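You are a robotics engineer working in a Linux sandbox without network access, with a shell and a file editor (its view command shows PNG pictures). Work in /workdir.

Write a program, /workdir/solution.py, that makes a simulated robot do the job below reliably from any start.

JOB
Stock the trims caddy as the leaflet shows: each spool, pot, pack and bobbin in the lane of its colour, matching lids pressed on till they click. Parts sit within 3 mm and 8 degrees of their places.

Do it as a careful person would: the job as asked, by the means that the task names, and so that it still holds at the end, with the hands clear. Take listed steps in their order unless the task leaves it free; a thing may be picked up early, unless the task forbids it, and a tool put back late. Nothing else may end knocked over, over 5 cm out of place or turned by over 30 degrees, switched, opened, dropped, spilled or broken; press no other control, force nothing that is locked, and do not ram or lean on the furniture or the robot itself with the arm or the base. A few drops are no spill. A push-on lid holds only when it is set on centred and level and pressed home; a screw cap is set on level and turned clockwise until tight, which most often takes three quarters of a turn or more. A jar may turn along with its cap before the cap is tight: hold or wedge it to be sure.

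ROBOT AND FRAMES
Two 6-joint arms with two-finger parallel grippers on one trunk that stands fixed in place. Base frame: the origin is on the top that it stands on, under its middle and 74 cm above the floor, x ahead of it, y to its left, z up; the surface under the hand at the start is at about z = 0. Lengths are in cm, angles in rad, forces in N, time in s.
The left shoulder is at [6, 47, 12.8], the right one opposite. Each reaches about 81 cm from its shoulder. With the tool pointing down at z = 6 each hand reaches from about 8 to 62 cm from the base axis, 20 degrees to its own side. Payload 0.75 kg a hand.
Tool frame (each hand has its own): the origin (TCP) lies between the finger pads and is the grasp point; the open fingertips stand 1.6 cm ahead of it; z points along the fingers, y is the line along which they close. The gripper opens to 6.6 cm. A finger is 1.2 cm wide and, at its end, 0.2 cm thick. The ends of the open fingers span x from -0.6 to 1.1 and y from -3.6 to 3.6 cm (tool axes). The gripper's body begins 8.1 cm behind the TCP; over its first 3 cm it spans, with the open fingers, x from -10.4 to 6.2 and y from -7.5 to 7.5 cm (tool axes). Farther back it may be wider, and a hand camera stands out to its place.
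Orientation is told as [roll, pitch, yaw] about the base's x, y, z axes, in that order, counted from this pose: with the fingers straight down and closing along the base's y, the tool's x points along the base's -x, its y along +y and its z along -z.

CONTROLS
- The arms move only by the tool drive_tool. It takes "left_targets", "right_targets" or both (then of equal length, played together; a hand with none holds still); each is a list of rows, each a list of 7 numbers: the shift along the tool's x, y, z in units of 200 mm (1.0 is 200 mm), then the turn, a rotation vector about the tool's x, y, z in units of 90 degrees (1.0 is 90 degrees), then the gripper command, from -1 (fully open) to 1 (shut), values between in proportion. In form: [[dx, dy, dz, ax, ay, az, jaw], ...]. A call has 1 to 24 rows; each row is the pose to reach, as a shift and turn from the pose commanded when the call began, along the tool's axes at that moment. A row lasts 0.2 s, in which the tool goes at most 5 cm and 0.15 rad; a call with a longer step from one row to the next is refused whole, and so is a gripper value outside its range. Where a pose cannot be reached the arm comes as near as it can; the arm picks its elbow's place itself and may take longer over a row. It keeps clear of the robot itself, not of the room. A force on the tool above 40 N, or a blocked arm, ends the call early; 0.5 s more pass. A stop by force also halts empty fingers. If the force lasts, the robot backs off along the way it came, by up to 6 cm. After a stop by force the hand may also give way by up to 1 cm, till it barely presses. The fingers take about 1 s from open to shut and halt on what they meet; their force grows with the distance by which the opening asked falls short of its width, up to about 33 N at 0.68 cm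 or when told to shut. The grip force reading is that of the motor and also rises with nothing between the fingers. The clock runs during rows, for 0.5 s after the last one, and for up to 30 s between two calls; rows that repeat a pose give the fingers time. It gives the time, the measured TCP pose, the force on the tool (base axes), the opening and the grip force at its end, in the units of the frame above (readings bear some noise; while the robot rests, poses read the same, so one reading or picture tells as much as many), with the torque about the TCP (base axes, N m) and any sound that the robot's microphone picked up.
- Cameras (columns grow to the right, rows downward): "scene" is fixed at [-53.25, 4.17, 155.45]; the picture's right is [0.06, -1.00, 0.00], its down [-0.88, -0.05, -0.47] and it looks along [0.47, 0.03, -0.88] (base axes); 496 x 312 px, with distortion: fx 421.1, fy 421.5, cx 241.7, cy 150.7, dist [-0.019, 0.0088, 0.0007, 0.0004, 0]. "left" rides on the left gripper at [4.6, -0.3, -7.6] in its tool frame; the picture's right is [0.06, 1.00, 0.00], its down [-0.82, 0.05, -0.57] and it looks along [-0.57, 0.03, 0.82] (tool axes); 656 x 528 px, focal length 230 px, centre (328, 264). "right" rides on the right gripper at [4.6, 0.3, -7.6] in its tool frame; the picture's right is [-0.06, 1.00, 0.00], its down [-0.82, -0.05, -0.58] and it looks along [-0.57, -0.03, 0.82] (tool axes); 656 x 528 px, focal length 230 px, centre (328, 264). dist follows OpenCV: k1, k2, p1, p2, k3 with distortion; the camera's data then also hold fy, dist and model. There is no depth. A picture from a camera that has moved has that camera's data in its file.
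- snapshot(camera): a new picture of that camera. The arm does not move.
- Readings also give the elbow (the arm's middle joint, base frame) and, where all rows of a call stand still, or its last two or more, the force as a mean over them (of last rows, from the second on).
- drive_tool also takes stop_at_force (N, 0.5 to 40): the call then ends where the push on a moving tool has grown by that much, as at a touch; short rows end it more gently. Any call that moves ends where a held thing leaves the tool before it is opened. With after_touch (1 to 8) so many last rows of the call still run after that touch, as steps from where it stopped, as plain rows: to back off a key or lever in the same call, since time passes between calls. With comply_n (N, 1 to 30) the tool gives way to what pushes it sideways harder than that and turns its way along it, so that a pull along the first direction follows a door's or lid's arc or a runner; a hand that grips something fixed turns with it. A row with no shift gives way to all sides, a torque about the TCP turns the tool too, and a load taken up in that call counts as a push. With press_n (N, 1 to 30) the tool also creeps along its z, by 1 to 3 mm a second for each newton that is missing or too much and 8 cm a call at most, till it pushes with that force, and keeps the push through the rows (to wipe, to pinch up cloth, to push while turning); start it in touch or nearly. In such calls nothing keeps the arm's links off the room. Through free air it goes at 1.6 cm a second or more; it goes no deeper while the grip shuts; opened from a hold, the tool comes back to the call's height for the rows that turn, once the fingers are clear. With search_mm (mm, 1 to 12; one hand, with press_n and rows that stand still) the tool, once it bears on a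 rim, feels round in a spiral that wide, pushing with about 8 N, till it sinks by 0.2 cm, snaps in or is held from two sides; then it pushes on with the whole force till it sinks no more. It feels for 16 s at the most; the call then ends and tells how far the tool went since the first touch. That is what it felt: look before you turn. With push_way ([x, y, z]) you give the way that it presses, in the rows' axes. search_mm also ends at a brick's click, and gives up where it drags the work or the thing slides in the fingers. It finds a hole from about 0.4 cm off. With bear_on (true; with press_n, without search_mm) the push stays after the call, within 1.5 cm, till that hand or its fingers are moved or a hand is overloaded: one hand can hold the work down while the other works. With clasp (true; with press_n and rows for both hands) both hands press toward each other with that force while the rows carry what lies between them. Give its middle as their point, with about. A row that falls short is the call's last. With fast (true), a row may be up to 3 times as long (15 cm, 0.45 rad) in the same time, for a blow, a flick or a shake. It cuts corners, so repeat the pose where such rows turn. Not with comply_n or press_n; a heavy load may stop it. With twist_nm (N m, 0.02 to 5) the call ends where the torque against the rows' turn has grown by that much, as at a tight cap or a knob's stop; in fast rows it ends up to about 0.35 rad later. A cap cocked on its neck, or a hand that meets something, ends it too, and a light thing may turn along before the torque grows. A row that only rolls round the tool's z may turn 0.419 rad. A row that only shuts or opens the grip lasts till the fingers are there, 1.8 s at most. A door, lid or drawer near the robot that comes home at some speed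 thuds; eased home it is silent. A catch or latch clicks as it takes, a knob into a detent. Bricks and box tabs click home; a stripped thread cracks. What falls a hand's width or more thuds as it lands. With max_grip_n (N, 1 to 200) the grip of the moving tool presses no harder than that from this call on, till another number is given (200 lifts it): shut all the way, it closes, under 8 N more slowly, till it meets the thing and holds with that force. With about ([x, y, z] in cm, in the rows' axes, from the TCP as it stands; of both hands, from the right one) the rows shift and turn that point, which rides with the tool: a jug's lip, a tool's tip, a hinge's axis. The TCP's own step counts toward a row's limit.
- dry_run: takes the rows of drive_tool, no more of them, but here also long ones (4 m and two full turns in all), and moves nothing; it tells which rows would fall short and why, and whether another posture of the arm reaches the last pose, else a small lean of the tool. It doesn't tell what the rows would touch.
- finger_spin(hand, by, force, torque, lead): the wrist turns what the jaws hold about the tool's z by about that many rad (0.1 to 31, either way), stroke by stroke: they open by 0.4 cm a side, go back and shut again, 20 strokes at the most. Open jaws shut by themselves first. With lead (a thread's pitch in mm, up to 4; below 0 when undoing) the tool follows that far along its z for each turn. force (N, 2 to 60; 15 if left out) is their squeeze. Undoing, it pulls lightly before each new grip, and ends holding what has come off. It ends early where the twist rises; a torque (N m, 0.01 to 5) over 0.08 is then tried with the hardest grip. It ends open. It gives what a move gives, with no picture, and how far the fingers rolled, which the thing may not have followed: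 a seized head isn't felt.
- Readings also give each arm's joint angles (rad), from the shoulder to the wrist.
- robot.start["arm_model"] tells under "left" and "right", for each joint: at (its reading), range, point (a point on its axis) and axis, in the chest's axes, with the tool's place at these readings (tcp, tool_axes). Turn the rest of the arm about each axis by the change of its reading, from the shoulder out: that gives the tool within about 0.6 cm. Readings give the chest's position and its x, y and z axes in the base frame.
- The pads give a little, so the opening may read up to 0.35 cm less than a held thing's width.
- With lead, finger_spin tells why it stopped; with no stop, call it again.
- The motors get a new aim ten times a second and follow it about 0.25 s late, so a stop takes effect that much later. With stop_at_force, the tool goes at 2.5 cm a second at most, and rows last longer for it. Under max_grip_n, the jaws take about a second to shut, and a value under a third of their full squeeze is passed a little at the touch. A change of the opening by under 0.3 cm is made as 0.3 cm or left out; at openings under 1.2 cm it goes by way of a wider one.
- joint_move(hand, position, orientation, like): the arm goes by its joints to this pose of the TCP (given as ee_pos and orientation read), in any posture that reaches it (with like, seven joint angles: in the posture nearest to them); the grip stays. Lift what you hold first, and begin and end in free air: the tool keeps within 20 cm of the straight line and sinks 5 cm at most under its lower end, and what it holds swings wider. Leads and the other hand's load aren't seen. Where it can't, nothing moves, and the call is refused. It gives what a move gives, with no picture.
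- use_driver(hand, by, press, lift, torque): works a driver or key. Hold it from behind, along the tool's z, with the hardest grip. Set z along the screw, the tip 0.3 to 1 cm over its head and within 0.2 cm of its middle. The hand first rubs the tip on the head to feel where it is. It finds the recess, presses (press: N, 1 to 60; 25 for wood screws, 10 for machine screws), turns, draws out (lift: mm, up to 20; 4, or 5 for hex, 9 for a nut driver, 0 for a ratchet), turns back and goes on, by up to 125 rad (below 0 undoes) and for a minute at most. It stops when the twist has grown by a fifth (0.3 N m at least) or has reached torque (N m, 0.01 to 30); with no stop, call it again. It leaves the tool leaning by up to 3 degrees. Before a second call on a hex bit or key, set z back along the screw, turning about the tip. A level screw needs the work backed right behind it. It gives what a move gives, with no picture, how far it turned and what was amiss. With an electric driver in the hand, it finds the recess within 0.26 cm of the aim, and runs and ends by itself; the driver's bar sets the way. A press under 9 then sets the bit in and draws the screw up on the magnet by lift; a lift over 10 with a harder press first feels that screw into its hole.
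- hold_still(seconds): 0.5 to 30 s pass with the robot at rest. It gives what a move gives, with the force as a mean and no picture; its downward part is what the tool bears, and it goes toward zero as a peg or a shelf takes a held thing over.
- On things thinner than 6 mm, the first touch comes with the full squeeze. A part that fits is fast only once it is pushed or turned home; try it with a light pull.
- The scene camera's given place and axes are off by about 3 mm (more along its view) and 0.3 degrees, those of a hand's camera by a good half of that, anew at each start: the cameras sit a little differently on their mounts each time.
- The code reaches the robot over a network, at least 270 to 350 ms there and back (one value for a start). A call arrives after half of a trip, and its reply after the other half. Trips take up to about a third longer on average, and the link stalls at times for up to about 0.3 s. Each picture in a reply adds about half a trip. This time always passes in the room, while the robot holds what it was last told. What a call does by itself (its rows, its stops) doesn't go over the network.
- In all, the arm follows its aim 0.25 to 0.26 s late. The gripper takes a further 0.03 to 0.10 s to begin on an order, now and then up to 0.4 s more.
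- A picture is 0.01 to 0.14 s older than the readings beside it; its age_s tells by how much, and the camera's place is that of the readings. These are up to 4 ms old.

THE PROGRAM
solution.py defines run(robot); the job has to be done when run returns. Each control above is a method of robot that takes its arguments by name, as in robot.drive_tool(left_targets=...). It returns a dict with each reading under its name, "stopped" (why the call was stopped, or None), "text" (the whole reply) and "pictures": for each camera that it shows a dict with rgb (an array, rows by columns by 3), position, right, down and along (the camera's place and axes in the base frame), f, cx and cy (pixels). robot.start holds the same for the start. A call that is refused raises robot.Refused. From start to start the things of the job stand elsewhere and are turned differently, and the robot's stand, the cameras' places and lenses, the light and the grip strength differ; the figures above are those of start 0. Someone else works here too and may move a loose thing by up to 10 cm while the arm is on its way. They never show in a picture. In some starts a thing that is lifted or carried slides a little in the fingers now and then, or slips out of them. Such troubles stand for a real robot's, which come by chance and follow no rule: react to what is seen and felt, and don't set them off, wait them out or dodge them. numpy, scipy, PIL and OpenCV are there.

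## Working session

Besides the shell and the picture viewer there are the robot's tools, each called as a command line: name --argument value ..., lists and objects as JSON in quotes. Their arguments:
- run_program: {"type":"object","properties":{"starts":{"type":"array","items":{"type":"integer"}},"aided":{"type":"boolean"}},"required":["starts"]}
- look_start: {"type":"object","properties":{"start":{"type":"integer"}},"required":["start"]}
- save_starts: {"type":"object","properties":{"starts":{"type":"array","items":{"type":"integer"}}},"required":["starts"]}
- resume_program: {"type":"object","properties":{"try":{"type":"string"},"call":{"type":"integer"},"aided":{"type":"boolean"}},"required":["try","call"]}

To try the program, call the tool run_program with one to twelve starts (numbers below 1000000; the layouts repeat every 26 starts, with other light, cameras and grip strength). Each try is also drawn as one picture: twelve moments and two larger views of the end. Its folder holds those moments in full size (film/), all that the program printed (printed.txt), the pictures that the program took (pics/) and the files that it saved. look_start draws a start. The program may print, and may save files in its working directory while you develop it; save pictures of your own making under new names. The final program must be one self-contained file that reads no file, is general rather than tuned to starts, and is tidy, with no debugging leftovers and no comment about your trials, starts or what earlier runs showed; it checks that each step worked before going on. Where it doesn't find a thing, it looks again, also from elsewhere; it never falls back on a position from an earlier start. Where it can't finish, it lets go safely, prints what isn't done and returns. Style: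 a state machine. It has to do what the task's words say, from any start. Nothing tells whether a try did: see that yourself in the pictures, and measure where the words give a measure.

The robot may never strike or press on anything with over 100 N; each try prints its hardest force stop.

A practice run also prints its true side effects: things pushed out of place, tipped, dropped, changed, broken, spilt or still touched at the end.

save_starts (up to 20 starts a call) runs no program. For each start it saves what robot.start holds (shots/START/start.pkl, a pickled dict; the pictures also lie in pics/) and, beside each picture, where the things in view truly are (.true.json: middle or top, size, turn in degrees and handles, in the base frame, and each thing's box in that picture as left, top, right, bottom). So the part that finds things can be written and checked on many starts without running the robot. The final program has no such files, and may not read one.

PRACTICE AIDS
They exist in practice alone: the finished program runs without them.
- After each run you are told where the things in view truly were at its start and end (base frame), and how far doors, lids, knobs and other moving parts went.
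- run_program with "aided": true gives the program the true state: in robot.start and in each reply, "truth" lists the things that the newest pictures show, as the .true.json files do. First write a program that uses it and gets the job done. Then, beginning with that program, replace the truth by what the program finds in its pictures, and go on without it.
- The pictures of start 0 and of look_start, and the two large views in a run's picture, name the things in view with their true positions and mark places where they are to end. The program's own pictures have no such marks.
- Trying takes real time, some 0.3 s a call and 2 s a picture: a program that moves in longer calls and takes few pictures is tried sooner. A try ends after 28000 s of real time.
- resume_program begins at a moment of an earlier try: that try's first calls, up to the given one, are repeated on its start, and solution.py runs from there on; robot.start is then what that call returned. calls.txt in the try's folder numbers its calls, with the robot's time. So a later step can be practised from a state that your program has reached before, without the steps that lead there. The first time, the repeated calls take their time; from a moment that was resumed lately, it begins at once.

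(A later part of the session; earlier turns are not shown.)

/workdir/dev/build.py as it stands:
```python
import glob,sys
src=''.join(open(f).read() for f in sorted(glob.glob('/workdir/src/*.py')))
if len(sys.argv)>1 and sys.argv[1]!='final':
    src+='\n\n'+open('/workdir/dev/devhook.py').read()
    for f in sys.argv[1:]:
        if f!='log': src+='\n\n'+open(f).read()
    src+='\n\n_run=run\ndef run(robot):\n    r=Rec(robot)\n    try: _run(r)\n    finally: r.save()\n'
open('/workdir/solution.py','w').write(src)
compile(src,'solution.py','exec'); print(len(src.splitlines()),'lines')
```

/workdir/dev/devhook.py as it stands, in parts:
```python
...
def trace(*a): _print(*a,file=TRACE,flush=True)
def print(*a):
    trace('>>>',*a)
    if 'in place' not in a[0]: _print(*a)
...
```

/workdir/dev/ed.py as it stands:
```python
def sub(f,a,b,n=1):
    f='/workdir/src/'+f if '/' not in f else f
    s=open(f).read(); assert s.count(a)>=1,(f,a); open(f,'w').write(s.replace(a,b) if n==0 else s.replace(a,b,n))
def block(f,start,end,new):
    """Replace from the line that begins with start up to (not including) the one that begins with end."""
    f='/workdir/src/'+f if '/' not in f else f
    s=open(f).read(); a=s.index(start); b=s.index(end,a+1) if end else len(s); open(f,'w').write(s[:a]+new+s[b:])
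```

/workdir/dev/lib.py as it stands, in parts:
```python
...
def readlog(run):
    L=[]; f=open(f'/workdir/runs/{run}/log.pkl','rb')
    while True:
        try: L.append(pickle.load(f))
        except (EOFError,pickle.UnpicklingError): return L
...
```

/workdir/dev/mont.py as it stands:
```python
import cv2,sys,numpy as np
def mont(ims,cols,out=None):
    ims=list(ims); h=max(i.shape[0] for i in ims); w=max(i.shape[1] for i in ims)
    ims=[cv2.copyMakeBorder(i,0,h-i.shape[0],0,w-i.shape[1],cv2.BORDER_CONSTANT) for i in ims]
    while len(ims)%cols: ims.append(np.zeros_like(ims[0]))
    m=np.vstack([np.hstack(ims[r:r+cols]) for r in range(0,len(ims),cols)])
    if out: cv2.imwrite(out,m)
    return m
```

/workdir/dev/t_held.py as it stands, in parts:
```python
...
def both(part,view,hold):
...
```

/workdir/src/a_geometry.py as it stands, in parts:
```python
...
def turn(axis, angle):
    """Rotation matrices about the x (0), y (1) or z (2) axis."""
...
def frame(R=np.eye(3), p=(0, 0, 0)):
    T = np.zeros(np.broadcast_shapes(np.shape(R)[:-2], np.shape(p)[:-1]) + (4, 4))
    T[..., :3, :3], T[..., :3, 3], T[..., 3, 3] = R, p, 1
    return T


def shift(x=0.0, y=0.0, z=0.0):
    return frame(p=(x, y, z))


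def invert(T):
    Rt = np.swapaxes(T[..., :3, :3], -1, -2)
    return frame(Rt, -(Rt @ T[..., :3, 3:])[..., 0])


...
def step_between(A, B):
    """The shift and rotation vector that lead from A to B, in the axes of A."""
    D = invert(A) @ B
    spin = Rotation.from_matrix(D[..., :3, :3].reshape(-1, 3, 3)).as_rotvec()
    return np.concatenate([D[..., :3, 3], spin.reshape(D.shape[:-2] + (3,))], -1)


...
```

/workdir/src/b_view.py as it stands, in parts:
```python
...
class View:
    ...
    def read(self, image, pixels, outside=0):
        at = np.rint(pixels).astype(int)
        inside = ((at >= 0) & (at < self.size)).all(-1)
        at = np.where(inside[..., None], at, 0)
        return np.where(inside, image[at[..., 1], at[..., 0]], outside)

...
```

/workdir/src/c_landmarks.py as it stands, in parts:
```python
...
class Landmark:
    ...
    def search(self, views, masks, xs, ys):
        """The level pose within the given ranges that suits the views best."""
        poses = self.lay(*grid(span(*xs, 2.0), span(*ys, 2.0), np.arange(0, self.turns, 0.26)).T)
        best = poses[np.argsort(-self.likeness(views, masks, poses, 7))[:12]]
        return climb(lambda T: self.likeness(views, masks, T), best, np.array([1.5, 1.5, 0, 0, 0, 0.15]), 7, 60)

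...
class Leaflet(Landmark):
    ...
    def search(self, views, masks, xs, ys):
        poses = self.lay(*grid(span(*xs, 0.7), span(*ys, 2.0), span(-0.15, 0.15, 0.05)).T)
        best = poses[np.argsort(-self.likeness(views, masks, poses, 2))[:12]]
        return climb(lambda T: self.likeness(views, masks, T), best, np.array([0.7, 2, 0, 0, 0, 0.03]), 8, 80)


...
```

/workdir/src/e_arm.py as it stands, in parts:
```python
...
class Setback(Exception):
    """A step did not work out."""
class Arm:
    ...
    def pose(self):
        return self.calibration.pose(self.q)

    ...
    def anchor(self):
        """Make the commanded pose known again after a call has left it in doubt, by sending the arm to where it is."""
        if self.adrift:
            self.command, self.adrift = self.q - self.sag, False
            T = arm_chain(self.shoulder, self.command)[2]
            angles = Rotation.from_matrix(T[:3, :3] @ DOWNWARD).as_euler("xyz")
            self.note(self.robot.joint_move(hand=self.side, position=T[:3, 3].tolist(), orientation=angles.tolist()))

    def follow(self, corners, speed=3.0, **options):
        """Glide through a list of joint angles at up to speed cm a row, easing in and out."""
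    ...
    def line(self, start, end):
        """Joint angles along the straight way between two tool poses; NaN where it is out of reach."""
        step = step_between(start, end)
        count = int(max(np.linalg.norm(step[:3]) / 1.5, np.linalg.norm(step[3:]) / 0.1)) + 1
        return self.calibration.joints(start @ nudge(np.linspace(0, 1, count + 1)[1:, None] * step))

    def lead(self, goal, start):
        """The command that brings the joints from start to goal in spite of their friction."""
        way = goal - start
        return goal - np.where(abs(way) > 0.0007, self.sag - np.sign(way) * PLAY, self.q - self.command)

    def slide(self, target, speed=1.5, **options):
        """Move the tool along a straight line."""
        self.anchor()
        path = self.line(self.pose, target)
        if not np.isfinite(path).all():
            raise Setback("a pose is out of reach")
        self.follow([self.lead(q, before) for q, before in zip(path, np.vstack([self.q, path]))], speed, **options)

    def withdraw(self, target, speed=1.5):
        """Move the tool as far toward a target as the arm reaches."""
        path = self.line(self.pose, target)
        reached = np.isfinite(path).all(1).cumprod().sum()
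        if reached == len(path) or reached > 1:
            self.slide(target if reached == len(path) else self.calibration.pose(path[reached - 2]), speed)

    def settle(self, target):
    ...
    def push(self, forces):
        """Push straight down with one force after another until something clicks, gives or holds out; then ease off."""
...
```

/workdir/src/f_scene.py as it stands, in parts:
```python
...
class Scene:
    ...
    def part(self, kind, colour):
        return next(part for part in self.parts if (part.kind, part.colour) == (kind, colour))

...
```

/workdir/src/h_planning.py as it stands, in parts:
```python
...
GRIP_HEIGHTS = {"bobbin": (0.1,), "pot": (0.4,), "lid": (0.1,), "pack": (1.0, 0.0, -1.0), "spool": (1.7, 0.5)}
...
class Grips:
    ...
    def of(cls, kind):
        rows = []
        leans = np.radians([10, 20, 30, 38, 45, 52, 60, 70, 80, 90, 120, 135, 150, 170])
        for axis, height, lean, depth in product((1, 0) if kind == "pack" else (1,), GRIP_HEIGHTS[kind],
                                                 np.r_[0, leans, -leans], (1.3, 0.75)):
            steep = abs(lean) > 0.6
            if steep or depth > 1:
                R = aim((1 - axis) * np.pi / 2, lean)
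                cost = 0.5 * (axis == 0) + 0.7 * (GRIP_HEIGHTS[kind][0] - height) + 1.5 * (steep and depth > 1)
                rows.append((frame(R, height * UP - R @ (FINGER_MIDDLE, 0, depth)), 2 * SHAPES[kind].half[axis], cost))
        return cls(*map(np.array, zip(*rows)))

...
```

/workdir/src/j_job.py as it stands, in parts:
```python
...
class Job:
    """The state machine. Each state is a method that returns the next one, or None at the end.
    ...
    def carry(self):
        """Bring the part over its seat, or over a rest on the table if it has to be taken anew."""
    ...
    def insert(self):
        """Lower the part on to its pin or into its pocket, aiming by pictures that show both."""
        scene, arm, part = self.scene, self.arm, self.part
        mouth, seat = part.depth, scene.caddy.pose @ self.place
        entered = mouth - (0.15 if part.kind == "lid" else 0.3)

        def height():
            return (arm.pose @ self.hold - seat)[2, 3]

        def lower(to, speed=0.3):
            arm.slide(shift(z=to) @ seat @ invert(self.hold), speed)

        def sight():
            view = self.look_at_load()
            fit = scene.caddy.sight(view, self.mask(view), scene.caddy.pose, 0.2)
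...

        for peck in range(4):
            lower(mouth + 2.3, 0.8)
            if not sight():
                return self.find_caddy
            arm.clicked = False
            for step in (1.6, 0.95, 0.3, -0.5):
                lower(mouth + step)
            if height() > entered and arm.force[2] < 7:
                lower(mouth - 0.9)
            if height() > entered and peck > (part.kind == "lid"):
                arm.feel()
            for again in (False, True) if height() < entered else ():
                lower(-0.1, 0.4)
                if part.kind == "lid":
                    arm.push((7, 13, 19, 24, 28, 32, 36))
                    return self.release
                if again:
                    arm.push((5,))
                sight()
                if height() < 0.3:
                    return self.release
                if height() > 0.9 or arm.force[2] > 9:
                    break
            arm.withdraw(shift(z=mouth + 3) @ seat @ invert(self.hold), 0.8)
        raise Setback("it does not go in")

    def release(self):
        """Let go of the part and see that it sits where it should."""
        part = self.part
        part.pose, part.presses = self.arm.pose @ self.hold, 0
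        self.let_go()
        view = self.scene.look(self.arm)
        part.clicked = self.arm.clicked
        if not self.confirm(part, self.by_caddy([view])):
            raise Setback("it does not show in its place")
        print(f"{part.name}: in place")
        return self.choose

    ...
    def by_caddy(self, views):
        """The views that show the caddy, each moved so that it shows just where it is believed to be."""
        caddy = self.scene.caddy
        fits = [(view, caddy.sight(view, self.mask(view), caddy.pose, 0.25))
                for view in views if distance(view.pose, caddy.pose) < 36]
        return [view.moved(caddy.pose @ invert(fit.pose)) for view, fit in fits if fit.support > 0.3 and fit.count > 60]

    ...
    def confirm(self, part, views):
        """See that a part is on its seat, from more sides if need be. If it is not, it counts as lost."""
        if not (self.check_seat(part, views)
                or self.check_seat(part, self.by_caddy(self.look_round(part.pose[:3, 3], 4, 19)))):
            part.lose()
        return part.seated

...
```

```bash
cd /workdir; cat > dev/t_probe.py <<'EOF'
from lib import *
def st(T):
    s=step_between(np.eye(4),T); return np.r_[s[:3]*10,np.degrees(s[3:])]
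rows=[]
for path in sorted(glob.glob('/workdir/runs/%s_*/log.pkl'%sys.argv[1])):
    run=path.split('/')[-2]; cur=None
    for e in readlog(run):
        if e.get('tag')!='probe': continue
        c,t=e['c'],e['t']
        e['E']=carry(invert(frame(turn(2,np.radians(c['yaw'])),c['centre'][:2]+[1.8])@e['place']),np.array([t['centre']]))[0]*10
        if e['what']=='above': cur=dict(run=run); rows.append(cur)
        cur[e['what']]=e
pickle.dump(rows,open('/tmp/probes.pkl','wb'))
f=lambda v:' '.join('%4.1f'%x for x in v)
for r in rows:
    a,c=r['above'],r['contact']; fl=r.get('floor')
    res='blk' if not fl else 'SW%d'%fl['t']['tilt'] if fl['t']['tilt']>5 else 'in '
    print(r['run'][-3:],a['name'][0],a['peck'],'%.0f'%a['gap'],res,'rd',f(st(a['read'])[[0,1,5]]),'cam',f(st(a['cam'])[[0,1,5]]),'pic',f(st(a['pic'])[[0,1,3,4,5]]),'tr',f(a['E'][:2]),'| z %.1f %.0fN'%(st(c['read'])[2]-8.2,c['force'][2]),'cam',f(st(c['cam'])[:2]),'t%d'%c['t']['tilt'])
EOF
cd dev; python t_probe.py 028
```

```text
108 b 0 1 in  rd -1.3  1.2  0.2 cam -1.2  0.7  0.2 pic -1.9  0.6 -0.0  0.6  0.2 tr -0.7  1.2 | z 1.1 1N cam -0.3 -0.0 t0
108 b 0 1 in  rd -0.5 -0.3  0.0 cam -0.5 -0.2  0.0 pic -0.3 -0.1  0.4 -0.0  0.1 tr -0.8  0.4 | z 1.5 1N cam -0.0 -0.7 t1
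108 b 0 2 in  rd  0.4 -0.2 -0.1 cam  0.2  0.0 -0.1 pic  0.3  0.0  0.1  0.3  0.0 tr  0.3 -0.1 | z -1.0 2N cam  0.1 -1.0 t1
108 b 0 1 blk rd -0.2 -0.6 -0.1 cam -0.2 -0.4 -0.2 pic -0.2 -0.6 -0.2 -0.0  0.3 tr  0.2 -0.3 | z 4.3 13N cam  0.7  0.4 t0
108 b 1 1 blk rd  0.0  0.2  0.0 cam  0.3  0.1  0.0 pic  0.4 -0.1 -0.3  0.4  0.3 tr  0.2 -0.3 | z 3.1 11N cam  0.5  0.7 t1
108 b 2 1 blk rd -1.3  0.1  0.1 cam -1.0  0.3  0.2 pic -1.4  0.2 -0.3  0.8  0.4 tr -0.8  0.7 | z 3.2 9N cam  0.7  0.6 t1
108 b 3 1 in  rd  0.8  0.4 -0.1 cam  0.4  0.3 -0.1 pic  0.5  0.2 -0.0  0.0  0.2 tr  0.2 -0.3 | z -0.2 1N cam -0.7 -0.1 t1
108 b 0 1 in  rd -0.9  0.2  0.1 cam -0.4  0.6 -0.0 pic -1.0  0.3 -0.9  0.8  0.3 tr -0.2  0.2 | z 0.1 2N cam  0.9  0.9 t1
108 p 0 1 blk rd  0.1  0.4 -0.3 cam  0.4  0.5 -0.2 pic  0.4  0.6  0.2  0.2 -0.2 tr  1.2  0.1 | z 3.9 4N cam  0.8  1.5 t1
108 p 1 1 blk rd -0.2 -0.9 -0.0 cam -0.1 -0.9 -0.0 pic -0.1 -1.0 -0.5  0.1 -0.1 tr  0.2 -0.9 | z 3.8 11N cam -0.0  1.0 t3
108 p 2 1 SW17 rd -0.2  0.7 -0.2 cam  0.4  0.6 -0.3 pic  0.4  0.6  0.2  0.4 -0.3 tr  1.2  0.1 | z 4.6 4N cam  1.8  1.2 t1
108 w 0 1 in  rd -0.3 -1.5  0.1 cam -0.5 -1.0  0.2 pic -1.6 -1.3 -0.5  0.5 -0.1 tr -0.5 -0.8 | z 3.5 2N cam  0.5  1.3 t1
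108 w 0 1 in  rd -0.0  0.1 -0.1 cam  0.4 -0.2 -0.1 pic  0.2  0.1 -0.2 -0.5  0.2 tr -0.2  0.6 | z -0.8 1N cam  0.5  0.4 t1
108 w 0 1 in  rd -0.5 -1.3  0.1 cam -0.2 -1.4  0.0 pic -0.2 -1.3 -0.3 -0.2  0.1 tr -0.1 -1.0 | z 0.5 2N cam  0.3  0.2 t0
108 w 0 1 in  rd -0.6  0.6 -0.0 cam -0.6  0.7  0.1 pic -0.6  0.7  0.1 -0.1  0.2 tr -0.8  1.2 | z -0.3 2N cam  0.5  0.2 t0
t72 b 0 2 in  rd -0.5  0.3 -0.5 cam -0.4  0.7 -0.5 pic -0.3  0.6 -0.7  0.1 -0.5 tr -0.2  0.5 | z -0.2 1N cam -0.4  0.1 t1
t72 b 0 1 blk rd -0.3 -2.0  0.1 cam -0.5 -1.9  0.1 pic -0.5 -1.9 -0.3  0.4  0.2 tr  0.1 -3.0 | z 3.9 11N cam -0.5 -0.6 t2
t72 b 1 1 blk rd -0.1 -1.3  0.1 cam  0.0 -1.2  0.1 pic -0.0 -1.2 -0.1 -0.0  0.3 tr  0.2 -2.0 | z 3.2 10N cam  0.4  0.1 t3
t72 b 2 1 blk rd -0.1 -0.6 -0.2 cam -0.1 -0.6 -0.1 pic -0.2 -0.7 -0.4 -0.1  0.3 tr  0.2 -2.0 | z 3.8 10N cam -0.5 -0.0 t1
t72 b 3 1 blk rd  0.8  0.6  0.2 cam  1.0  1.1  0.2 pic  1.0  1.0 -0.1 -0.1  0.4 tr  1.3 -0.1 | z 3.3 11N cam -0.7  0.7 t1
t72 b 4 1 in  rd -0.2 -0.2  0.5 cam -0.4 -0.3  0.5 pic -0.5 -0.4 -0.2 -0.2  0.5 tr  0.2 -1.0 | z -1.3 2N cam -0.4  0.4 t1
t72 b 0 2 in  rd -0.8 -1.7 -0.2 cam -0.5 -1.5 -0.3 pic -1.0 -1.4  0.2  1.0 -0.4 tr -0.6 -2.8 | z -0.6 1N cam  0.3  0.1 t1
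t72 b 0 2 in  rd -0.4 -0.1 -0.4 cam -0.1  0.5 -0.3 pic -0.8  0.0 -0.9  0.9  0.2 tr -0.2 -0.7 | z 0.9 2N cam  0.6 -0.3 t0
t72 b 0 2 in  rd -0.4 -1.6  0.3 cam -0.3 -1.8  0.4 pic -0.5 -1.8 -0.2 -0.9  0.4 tr -0.9 -3.1 | z -0.1 2N cam  0.2  0.5 t1
t72 p 0 1 blk rd  0.3  0.7  0.4 cam  0.5  0.7  0.4 pic  0.5  0.8  0.5 -0.1  0.5 tr  1.2  0.7 | z 4.8 10N cam  0.8  1.2 t1
t72 p 1 1 in  rd -0.3  0.4  0.0 cam -0.7  0.4  0.0 pic -0.7  0.5  0.2 -0.1 -0.0 tr  0.2 -0.2 | z 0.1 2N cam  0.3 -0.4 t0
t72 p 0 2 in  rd -0.6  0.1  0.1 cam -0.7  0.2  0.1 pic -0.6  0.4  0.4  0.1  0.1 tr -0.3  0.1 | z 0.4 2N cam  0.7 -0.1 t1
t72 p 0 1 in  rd  0.9 -0.0 -0.2 cam  1.0  0.3 -0.1 pic  0.9  0.3 -0.1 -0.2 -0.1 tr  1.4 -0.2 | z 2.7 2N cam -0.6  0.5 t0
t72 p 0 1 in  rd -0.3  0.7  0.0 cam  0.0  0.6  0.0 pic -0.0  0.7  0.0  0.4 -0.0 tr  0.5  0.5 | z -2.8 0N cam -0.6 -0.2 t0
t72 p 0 1 blk rd -0.8 -0.1  0.1 cam -0.9  0.4  0.1 pic -0.7  0.4 -0.2  0.2  0.1 tr -0.5  0.0 | z 5.0 8N cam  1.1  1.1 t0
t72 p 1 1 in  rd  1.1  0.3 -0.1 cam  1.1  0.5 -0.1 pic  1.1  0.5 -0.2 -0.0 -0.2 tr  1.5 -0.1 | z 0.4 0N cam -0.4  0.6 t1
t72 w 0 5 in  rd -3.4  0.3 -0.2 cam -3.6 -0.0 -0.1 pic -3.6  0.0 -0.0  0.8 -0.1 tr -4.2 -1.2 | z -0.7 0N cam  0.3  0.7 t3
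t72 w 0 1 in  rd  0.4  0.7  0.1 cam  0.1  0.7  0.0 pic  0.0  0.6  0.5 -0.2 -0.2 tr  0.1  0.7 | z 0.7 1N cam -0.8  0.1 t0
t72 w 0 1 in  rd  0.2  0.1 -0.4 cam -0.0  0.3 -0.4 pic -0.1  0.3  0.0 -0.3 -0.5 tr -0.2  0.6 | z 1.7 2N cam  0.3  0.1 t1
t72 w 0 1 in  rd  0.3 -0.4  0.2 cam  0.1 -0.2  0.1 pic  0.0  0.1  0.4 -0.3  0.7 tr -0.7 -0.1 | z -0.4 1N cam  0.0 -0.1 t1
t81 b 0 5 in  rd -0.4 -0.3 -0.1 cam -0.3 -0.0 -0.0 pic -0.6  0.4  1.1  0.3 -0.2 tr -0.1  1.2 | z 1.5 9N cam  0.9  0.7 t1
t81 p 0 2 blk rd -1.1  1.6  0.2 cam -1.2  1.6  0.1 pic -1.3  1.7  0.3  0.5  0.0 tr -1.2  1.3 | z 3.6 12N cam -1.9  2.2 t2
t81 p 1 2 blk rd  0.9 -1.2 -0.2 cam  1.1 -1.7 -0.2 pic  1.1 -1.8 -0.0 -0.2  0.1 tr  0.9 -1.7 | z 5.6 12N cam  1.4 -1.3 t0
t81 p 2 2 blk rd -1.2 -1.1 -0.0 cam -1.1 -0.7  0.0 pic -1.2 -0.8 -0.3  0.3 -0.0 tr -1.1 -0.7 | z 5.4 7N cam -0.5 -0.1 t0
t81 p 3 2 blk rd -1.0  0.0  0.0 cam -0.7  0.1 -0.0 pic -0.8 -0.0 -0.5  0.2 -0.1 tr -1.1  0.3 | z 4.6 15N cam -1.0  0.1 t1
t81 p 4 2 SW17 rd  0.7 -0.3  0.0 cam  0.8 -0.1 -0.1 pic  0.8 -0.2 -0.4  0.0 -0.1 tr  0.9  0.3 | z 4.8 6N cam  0.8  0.1 t1
t81 w 0 2 blk rd  0.2 -0.9 -0.1 cam  0.1 -1.2 -0.2 pic -0.0 -1.1 -0.0  0.2 -0.2 tr -0.4 -0.6 | z 2.8 7N cam -0.3 -0.9 t6
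t81 w 1 2 blk rd  0.3 -0.9 -0.1 cam  0.4 -0.8 -0.2 pic  0.3 -0.8 -0.2  0.2 -0.0 tr -0.4 -0.6 | z 3.0 6N cam -0.2 -0.8 t6
t81 w 2 2 blk rd -1.0  0.1  0.0 cam -1.1  0.3 -0.0 pic -1.1  0.3  0.2 -0.1 -0.0 tr -2.4  0.4 | z 2.6 5N cam -1.6 -0.2 t6
t81 w 3 2 blk rd -0.8  0.8 -0.1 cam -0.7  0.9 -0.1 pic -0.8  0.9  0.2  0.3 -0.0 tr -1.4  0.4 | z 2.9 6N cam -0.4  0.6 t6
t81 w 4 2 SW19 rd  1.3 -1.0  0.4 cam  1.1 -1.1  0.3 pic  1.0 -1.1 -0.1 -0.1  0.2 tr  0.6 -1.6 | z 2.5 5N cam -0.2 -0.8 t6
t98 b 0 1 blk rd -0.5  0.7  0.1 cam -0.5  0.7  0.0 pic -0.4  0.5 -0.2  0.1  0.2 tr -0.1 -0.1 | z 4.5 12N cam  1.2  1.8 t2
t98 b 1 1 blk rd -0.4  0.5 -0.2 cam -0.4  0.5 -0.2 pic -0.7  0.5 -0.1 -0.6 -0.1 tr -0.1 -0.1 | z 3.0 7N cam -0.7  0.1 t2
t98 b 2 1 blk rd  1.1  0.5 -0.2 cam  1.4  0.6 -0.3 pic  1.1  0.5 -0.2 -0.5 -0.2 tr  0.9 -0.1 | z 2.5 10N cam  0.2  0.3 t5
t98 b 3 1 blk rd -0.0  0.1  0.1 cam -0.0  0.3  0.1 pic -0.0  0.3  0.1  0.2  0.2 tr  0.9 -0.1 | z 4.4 10N cam -0.7  0.4 t1
t98 b 4 1 SW18 rd  1.1 -0.2  0.0 cam  1.4 -0.2  0.1 pic  1.3 -0.2  0.1 -0.1  0.2 tr  1.8 -1.2 | z 3.6 10N cam  0.2  0.1 t4
t98 p 0 1 in  rd  0.5  0.8 -0.2 cam  0.2  0.5 -0.3 pic  0.1  0.5 -0.3 -0.2 -0.5 tr  0.9  0.7 | z 1.7 10N cam -2.1  0.3 t5
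t98 p 0 1 in  rd  0.3  0.5 -0.1 cam  0.3  0.5 -0.1 pic  0.3  0.5  0.2 -0.2 -0.2 tr  0.9  0.1 | z 0.5 2N cam  0.1  0.5 t0
t98 p 0 1 blk rd  0.1  0.4  0.2 cam  0.1  0.5  0.2 pic  0.0  0.9  0.3  0.3 -0.3 tr  0.4  0.4 | z 4.3 11N cam  0.6  0.4 t0
t98 p 1 1 in  rd  0.8 -0.0  0.1 cam  0.6 -0.2  0.2 pic  0.6 -0.2 -0.4 -0.1  0.1 tr  1.4 -0.6 | z 1.2 2N cam -0.7  0.5 t1
t98 p 0 1 in  rd -0.7  0.3  0.1 cam -0.6 -0.1  0.4 pic -0.6  0.0  0.1  0.0  0.2 tr  0.5 -0.3 | z 1.1 0N cam  0.1  0.1 t0
t98 p 0 1 in  rd -0.6  0.0 -0.2 cam -0.6 -0.0 -0.2 pic -0.5  0.1 -0.1  0.2 -0.4 tr -0.3 -0.3 | z 1.6 2N cam  0.9  0.4 t0
t98 w 0 5 in  rd  0.5  0.5  0.0 cam  0.6  0.3 -0.0 pic  0.6  0.3 -0.0  0.0 -0.1 tr -0.2  0.1 | z 1.5 2N cam  0.3  0.0 t1
```

```bash
cd /workdir; python - <<'EOF'
import pickle,numpy as np,glob,re
exec(open('dev/ed.py').read())
sub('e_arm.py','''        """Move the tool as far toward a target as the arm reaches."""
        path = self.line(self.pose, target)
        reached = np.isfinite(path).all(1).cumprod().sum()
        if reached == len(path) or reached > 1:
            self.slide(target if reached == len(path) else self.calibration.pose(path[reached - 2]), speed)
''','''        """Move the tool toward a target. Where the arm's reach ends, the shoulder lifts it the rest of the way up."""
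        self.anchor()
        path = self.line(self.pose, target)
        reached = np.isfinite(path).all(1).cumprod().sum()
        if reached == len(path):
            return self.slide(target, speed)
        if reached > 1:
            self.slide(self.calibration.pose(path[reached - 2]), speed)
        lift = max(target[2, 3] - self.pose[2, 3], 0) / np.linalg.norm((self.pose[:3, 3] - self.shoulder)[:2])
        self.follow([self.lead(self.q - lift * np.eye(6)[1], self.q)], speed)
''')
sub('h_planning.py','''                cost = 0.5 * (axis == 0) + 0.7 * (GRIP_HEIGHTS[kind][0] - height) + 1.5 * (steep and depth > 1)
''','''                cost = 0.7 * (GRIP_HEIGHTS[kind][0] - height) + 1.5 * (steep and depth > 1)
                cost += 3.0 * (kind == "pack" and axis == 1)
''')
sub('j_job.py','''aiming by pictures that show both."""
''','''aiming by pictures that show both.

        A pack that is held by its faces swings in the fingers if one end catches, so it gets a lighter touch.
        """
''')
sub('j_job.py','''        entered = mouth - (0.15 if part.kind == "lid" else 0.3)
''','''        entered = mouth - (0.15 if part.kind == "lid" else 0.3)
        hinged = part.kind == "pack" and abs(self.hold[1, 1]) > 0.7
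''')
sub('j_job.py','''            if height() > entered and arm.force[2] < 7:
''','''            if height() > entered and arm.force[2] < (3.5 if hinged else 7):
''')
sub('j_job.py','''peck > (part.kind == "lid"):''','''peck > (part.kind == "lid") and not hinged:''')
sub('j_job.py','''                if again:
                    arm.push((5,))
''','''                if hinged and height() > 0.18 and arm.force[2] > 6:
                    self.patience = 0
                    raise Setback("it is wedged")
                if again:
                    arm.push((5,))
''')
sub('j_job.py','''            arm.withdraw(shift(z=mouth + 3) @ seat @ invert(self.hold), 0.8)
''','''            arm.withdraw(shift(z=mouth + 3 - height()) @ arm.pose, 0.8)
''')
sub('j_job.py','''        """Let go of the part and see that it sits where it should."""
''','''        """Let go of the part and see that it sits where it should. A pack's slant shows only from the side."""
''')
sub('j_job.py','''        if not self.confirm(part, self.by_caddy([view])):
            raise Setback("it does not show''','''        if not self.confirm(part, [] if part.kind == "pack" else self.by_caddy([view])):
            raise Setback("it does not show''')
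# floor-step lag and force of face-held packs
out=[]
for f in sorted(glob.glob('/workdir/runs/02[2-58]_*/trace.txt')):
    L=open(f).read().split('\n')
    for i,l in enumerate(L[:-4]):
        m=re.search(r'slide #\d+ z ([\d.]+) \[(.*?)\] \[(.*?)\] gap (1\.[45]\d*)',l); n=re.search(r'held #\d+ .* true seat \[(.*)\]\|(\d+)',L[i+1])
        if m and n and float(n[1].split()[2])<2 and ('028' not in f or 'held' in L[i+3] and 'release' in L[i+5]): out.append((int(n[2])>5,float(m[2].split()[2]),float(m[3].split()[2])))
print('swung',[o[1:] for o in out if o[0]]); ok=[o[1:] for o in out if not o[0]]; print(len(ok),'clean with lag>1.8',[o for o in ok if o[0]>1.8])
EOF
cat > dev/x9.py <<'EOF'

# bench: packs only, taken out again and put back
CYCLES={}
_choose0=Job.choose
def _choose(self):
    for p in self.scene.parts:
        if p.kind!='pack': p.setbacks=99; p.searches=99
        elif p.seated and CYCLES.get(p.name,0)<3 and REC.last['t']<900:
            CYCLES[p.name]=CYCLES.get(p.name,0)+1; p.seated=False; p.setbacks=p.transfers=0
    return _choose0(self)
Job.choose=_choose
EOF
python dev/build.py log dev/x9.py
```

```text
swung [(6.0, 16.1), (6.9, 15.5), (7.3, 15.5), (6.0, 15.2), (3.5, 8.7), (6.2, 9.2), (3.9, 13.4), (8.2, 9.1), (9.2, 15.6), (6.4, 12.9), (8.5, 14.1), (5.1, 13.9), (5.4, 13.5), (3.1, 10.6), (3.6, 16.8), (5.5, 13.1), (5.4, 11.6), (5.2, 11.0)]
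104 clean with lag>1.8 [(1.9, 9.4), (2.0, 1.5), (3.4, 1.1), (2.0, 1.6), (2.6, 6.7), (7.6, 11.4), (2.7, 3.7), (2.7, 2.3), (1.9, 1.5), (2.1, 1.5), (3.1, 3.9), (3.0, -2.0), (4.1, 7.1), (5.2, 15.7), (2.1, 2.0)]
2324 lines
```

run_program --starts '[108,98,81,96]' --aided true

```text
start 108: the program ran to its end; ended at 967 s after 508 calls; force stops 0; side effects: none; picture: runs/029_start108/film.png
truly, at the start (base frame, cm): trims caddy middle [31.8, -0.8, 2.9], turned -92.0 degrees; black trims spool middle [33.5, 18.9, 3.7], turned -125.0 degrees; black ring pot middle [50.4, -44.4, 2.1], turned -11.0 degrees; black hook tape pack middle [48.6, 11.8, 2.6], turned -66.0 degrees; black plastic bobbin middle [22.2, -39.7, 1.3], turned 9.0 degrees; pink trims spool middle [47.4, 31.2, 3.7], turned -98.0 degrees; pink ring pot middle [44.5, -19.2, 1.7], turned 114.0 degrees; pink hook tape pack middle [25.8, 22.1, 2.9], turned 106.0 degrees; pink plastic bobbin middle [26.7, -22.5, 1.3], turned 167.0 degrees; white trims spool middle [53.3, 20.7, 1.7], turned 84.0 degrees; white ring pot middle [50.4, -33.9, 2.1], turned 112.0 degrees; white hook tape pack middle [32.7, 34.3, 2.9], turned -111.0 degrees; white plastic bobbin middle [30.0, -34.1, 1.3], turned 135.0 degrees; black pot lid middle [36.5, -35.6, 1.3], turned -149.0 degrees; pink pot lid middle [37.1, -43.9, 1.3], turned -105.0 degrees; white pot lid middle [32.0, -23.5, 1.3], turned 171.0 degrees
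truly, at the end (base frame, cm): trims caddy middle [31.8, -0.8, 2.9], turned -92.0 degrees; black trims spool middle [33.5, 18.9, 3.7], turned -125.0 degrees; black ring pot middle [50.4, -44.4, 2.1], turned -11.0 degrees; black hook tape pack middle [27.5, 7.6, 3.9], turned -92.0 degrees; black plastic bobbin middle [22.2, -39.7, 1.3], turned 9.0 degrees; pink trims spool middle [47.4, 31.2, 3.7], turned -98.0 degrees; pink ring pot middle [44.5, -19.2, 1.7], turned 114.0 degrees; pink hook tape pack middle [27.2, -0.7, 3.9], turned 88.0 degrees; pink plastic bobbin middle [26.7, -22.5, 1.3], turned 167.0 degrees; white trims spool middle [53.3, 20.7, 1.7], turned 84.0 degrees; white ring pot middle [50.4, -33.9, 2.1], turned 112.0 degrees; white hook tape pack middle [26.9, -8.8, 3.9], turned 88.0 degrees; white plastic bobbin middle [30.0, -34.1, 1.3], turned 135.0 degrees; black pot lid middle [36.5, -35.6, 1.3], turned -149.0 degrees; pink pot lid middle [37.1, -43.9, 1.3], turned -105.0 degrees; white pot lid middle [32.0, -23.5, 1.3], turned 171.0 degrees
black pack: it does not go in
Not done: black bobbin, pink bobbin, white bobbin, black pot, pink pot, white pot, black lid, pink lid, white lid, black spool, pink spool, white spool

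start 98: the program ran to its end; ended at 950 s after 502 calls; force stops 0; side effects: none; picture: runs/029_start98/film.png
truly, at the start (base frame, cm): trims caddy middle [33.5, -0.3, 2.9], turned -87.0 degrees; black trims spool middle [33.0, 16.4, 3.7], turned 176.0 degrees; black hook tape pack middle [49.4, 34.8, 2.1], turned -86.0 degrees; black plastic bobbin middle [15.4, -29.4, 0.5], turned -78.0 degrees; pink trims spool middle [40.3, 33.4, 3.7], turned 46.0 degrees; pink ring pot middle [44.0, -20.8, 2.5], turned 90.0 degrees; pink hook tape pack middle [31.1, 26.9, 2.9], turned -110.0 degrees; pink plastic bobbin middle [24.4, -21.3, 1.3], turned -11.0 degrees; white trims spool middle [47.4, 27.1, 3.7], turned -103.0 degrees; white ring pot middle [44.0, -28.0, 2.5], turned 90.0 degrees; white hook tape pack middle [24.4, 40.7, 0.8], turned 36.0 degrees; white plastic bobbin middle [21.2, -30.8, 1.0], turned 144.0 degrees; black pot lid middle [35.5, -28.0, 1.3], turned 90.0 degrees; pink pot lid middle [33.5, -37.3, 1.3], turned -70.0 degrees; white pot lid middle [36.6, -20.2, 1.3], turned 58.0 degrees; pot board middle [35.5, -28.0, 0.4], turned -90.0 degrees
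truly, at the end (base frame, cm): trims caddy middle [33.4, -0.4, 2.9], turned -87.0 degrees; black trims spool middle [33.0, 16.4, 3.7], turned 176.0 degrees; black ring pot middle [44.4, -33.9, 2.5], turned -173.0 degrees; black hook tape pack middle [28.3, 7.4, 3.9], turned -87.0 degrees; black plastic bobbin middle [15.4, -29.4, 0.5], turned -78.0 degrees; pink trims spool middle [40.3, 33.4, 3.7], turned 46.0 degrees; pink ring pot middle [44.0, -20.8, 2.5], turned 90.0 degrees; pink hook tape pack middle [28.8, -0.6, 3.9], turned -86.0 degrees; pink plastic bobbin middle [24.4, -21.3, 1.3], turned -11.0 degrees; white ring pot middle [44.0, -28.0, 2.5], turned 90.0 degrees; white hook tape pack middle [29.3, -8.8, 3.9], turned -86.0 degrees; white plastic bobbin middle [21.2, -30.8, 1.0], turned 144.0 degrees; black pot lid middle [35.5, -28.0, 1.3], turned 90.0 degrees; pink pot lid middle [33.5, -37.3, 1.3], turned -70.0 degrees; white pot lid middle [36.6, -20.2, 1.3], turned 58.0 degrees; pink sleep shorts middle [33.9, 56.0, 3.2], its own corners (two of the hem, then the upper outer ends) [[37.9, 60.9, 0.1], [26.9, 58.9, 0.1], [25.2, 61.2, 2.5], [38.2, 65.2, 0.5]], the middle of its top edge [25.4, 56.9, 4.5], 19% lying open
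Not done: black bobbin, pink bobbin, white bobbin, black pot, pink pot, white pot, black lid, pink lid, white lid, black spool, pink spool, white spool

start 81: the program ran to its end; ended at 976 s after 504 calls; force stops 0; side effects: none; picture: runs/029_start81/film.png
truly, at the start (base frame, cm): trims caddy middle [32.2, -1.8, 2.9], turned -91.0 degrees; black trims spool middle [47.7, 34.6, 3.7], turned -171.0 degrees; black ring pot middle [45.1, -37.6, 2.5], turned -155.0 degrees; black hook tape pack middle [33.9, 43.5, 0.8], turned -178.0 degrees; black plastic bobbin middle [21.2, -27.2, 1.0], turned 57.0 degrees; pink trims spool middle [24.1, 15.5, 2.9], turned -101.0 degrees; pink ring pot middle [44.0, -20.8, 2.5], turned 90.0 degrees; pink hook tape pack middle [32.2, 25.2, 2.9], turned 161.0 degrees; pink plastic bobbin middle [21.6, -21.4, 1.2], turned -175.0 degrees; white trims spool middle [40.4, 15.3, 1.7], turned 159.0 degrees; white ring pot middle [28.4, -18.8, 2.5], turned 41.0 degrees; white hook tape pack middle [24.4, 35.4, 2.9], turned 176.0 degrees; white plastic bobbin middle [22.1, -41.0, 0.5], turned -165.0 degrees; black pot lid middle [43.3, -30.8, 1.3], turned -148.0 degrees; pink pot lid middle [33.1, -27.7, 1.3], turned 175.0 degrees; white pot lid middle [35.5, -20.8, 1.3], turned 90.0 degrees
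truly, at the end (base frame, cm): trims caddy middle [32.2, -1.8, 2.9], turned -91.0 degrees; black trims spool middle [47.7, 34.6, 3.7], turned -171.0 degrees; black ring pot middle [45.1, -37.6, 2.5], turned -155.0 degrees; black hook tape pack middle [27.7, 6.5, 3.9], turned -91.0 degrees; black plastic bobbin middle [21.2, -27.2, 1.0], turned 57.0 degrees; pink trims spool middle [24.1, 15.5, 2.9], turned -101.0 degrees; pink ring pot middle [44.0, -20.8, 2.5], turned 90.0 degrees; pink hook tape pack middle [27.6, -1.6, 3.9], turned -91.0 degrees; pink plastic bobbin middle [21.6, -21.4, 1.2], turned -175.0 degrees; white trims spool middle [40.4, 15.3, 1.7], turned 159.0 degrees; white ring pot middle [28.4, -18.8, 2.5], turned 41.0 degrees; white hook tape pack middle [27.4, -9.8, 3.9], turned 89.0 degrees; white plastic bobbin middle [22.1, -41.0, 0.5], turned -165.0 degrees; black pot lid middle [43.3, -30.8, 1.3], turned -148.0 degrees; pink pot lid middle [33.1, -27.7, 1.3], turned 175.0 degrees; white pot lid middle [35.5, -20.8, 1.3], turned 90.0 degrees
Not done: black bobbin, pink bobbin, white bobbin, black pot, pink pot, white pot, black lid, pink lid, white lid, black spool, pink spool, white spool

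start 96: the program ran to its end; ended at 874 s after 473 calls; force stops 0; side effects: none; picture: runs/029_start96/film.png
truly, at the start (base frame, cm): trims caddy middle [31.7, 5.5, 2.9], turned -91.0 degrees; black trims spool middle [46.2, 20.1, 2.9], turned -133.0 degrees; black ring pot middle [46.6, -35.2, 2.2], turned -34.0 degrees; black hook tape pack middle [23.9, 23.7, 2.9], turned -122.0 degrees; black plastic bobbin middle [15.0, -29.1, 0.5], turned 143.0 degrees; pink trims spool middle [38.2, 31.8, 3.7], turned 82.0 degrees; pink ring pot middle [42.8, -15.4, 2.5], turned -123.0 degrees; pink hook tape pack middle [25.1, 33.4, 2.9], turned -176.0 degrees; pink plastic bobbin middle [21.4, -18.6, 1.1], turned -50.0 degrees; white trims spool middle [33.1, 42.6, 3.7], turned -156.0 degrees; white ring pot middle [48.0, -22.5, 2.5], turned 100.0 degrees; white hook tape pack middle [23.4, 42.8, 2.9], turned -156.0 degrees; white plastic bobbin middle [28.4, -31.5, 1.3], turned 60.0 degrees; black pot lid middle [35.4, -21.7, 1.3], turned -145.0 degrees; pink pot lid middle [35.4, -34.4, 1.3], turned -124.0 degrees; white pot lid middle [34.9, -13.1, 1.3], turned 35.0 degrees
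truly, at the end (base frame, cm): trims caddy middle [31.6, 5.6, 2.9], turned -91.0 degrees; black trims spool middle [46.2, 20.1, 2.9], turned -133.0 degrees; black ring pot middle [46.6, -35.2, 2.2], turned -34.0 degrees; black hook tape pack middle [27.1, 13.8, 3.9], turned -91.0 degrees; black plastic bobbin middle [15.0, -29.1, 0.5], turned 143.0 degrees; pink trims spool middle [38.2, 31.8, 3.7], turned 82.0 degrees; pink ring pot middle [42.8, -15.4, 2.5], turned -123.0 degrees; pink hook tape pack middle [26.9, 5.6, 3.9], turned -91.0 degrees; pink plastic bobbin middle [21.4, -18.6, 1.1], turned -50.0 degrees; white ring pot middle [48.0, -22.5, 2.5], turned 100.0 degrees; white hook tape pack middle [26.9, -2.6, 3.9], turned 90.0 degrees; white plastic bobbin middle [28.4, -31.5, 1.3], turned 60.0 degrees; black pot lid middle [35.4, -21.7, 1.3], turned -145.0 degrees; pink pot lid middle [35.4, -34.4, 1.3], turned -124.0 degrees; white pot lid middle [34.9, -13.1, 1.3], turned 35.0 degrees; spool board middle [35.5, 34.5, 0.4], turned -90.0 degrees
Not done: black bobbin, pink bobbin, white bobbin, black pot, pink pot, white pot, black lid, pink lid, white lid, black spool, pink spool, white spool
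```

```bash
cd /workdir && cp -r src bak/src_v9 && ls && ls dev && awk 'length>120{print FILENAME": "FNR}' src/*.py | head; wc -l src/*.py; cat dev/build.py
```

```text
bak
dev
pics
runs
shots
solution.py
src
start0
v
base0.py
build.py
c.pkl
c1.py
cadmove.py
cal0.pkl
cal1.pkl
cal15.pkl
cal17.pkl
cal22.pkl
cal24.pkl
cal3.pkl
cal4.pkl
cal6.pkl
cal9.pkl
devhook.py
ed.py
ends.py
fing.py
fitcaddy.py
held.pkl
kin0.py
kinerr.pkl
kinerr.py
kinfit.py
lib.py
measure.py
mk_held.py
mk_seat.py
mont.py
parts0.pkl
parts1.pkl
parts15.pkl
parts17.pkl
parts22.pkl
parts24.pkl
parts3.pkl
parts4.pkl
parts6.pkl
parts9.pkl
pecks.py
plot.py
seat
show.py
sumrun.py
t_astray.py
t_bias.py
t_bundle.py
t_cal.py
t_cases.py
t_dims.py
t_f.py
t_fd.py
t_find.py
t_find2.py
t_fing.py
t_flip.py
t_flip2.py
t_flip3.py
t_fric.py
t_held.py
t_held2.py
t_label.py
t_one.py
t_pack.py
t_pack2.py
t_path.py
t_pin.py
t_plain.py
t_plan.py
t_probe.py
t_rum.py
t_seat.py
t_seat2.py
t_show.py
t_snap.py
t_stairs.py
tr.py
tr.sh
x0.py
x1.py
x2.py
x3.py
x4.py
x5.py
x6.py
x7.py
x8.py
x9.py
   169 src/a_geometry.py
   249 src/b_view.py
   193 src/c_landmarks.py
   139 src/d_shapes.py
   174 src/e_arm.py
   145 src/f_scene.py
   384 src/g_finding.py
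   281 src/h_planning.py
   104 src/i_survey.py
   388 src/j_job.py
  2226 total
import glob,sys
src=''.join(open(f).read() for f in sorted(glob.glob('/workdir/src/*.py')))
if len(sys.argv)>1 and sys.argv[1]!='final':
    src+='\n\n'+open('/workdir/dev/devhook.py').read()
    for f in sys.argv[1:]:
        if f!='log': src+='\n\n'+open(f).read()
    src+='\n\n_run=run\ndef run(robot):\n    r=Rec(robot)\n    try: _run(r)\n    finally: r.save()\n'
open('/workdir/solution.py','w').write(src)
compile(src,'solution.py','exec'); print(len(src.splitlines()),'lines')
```

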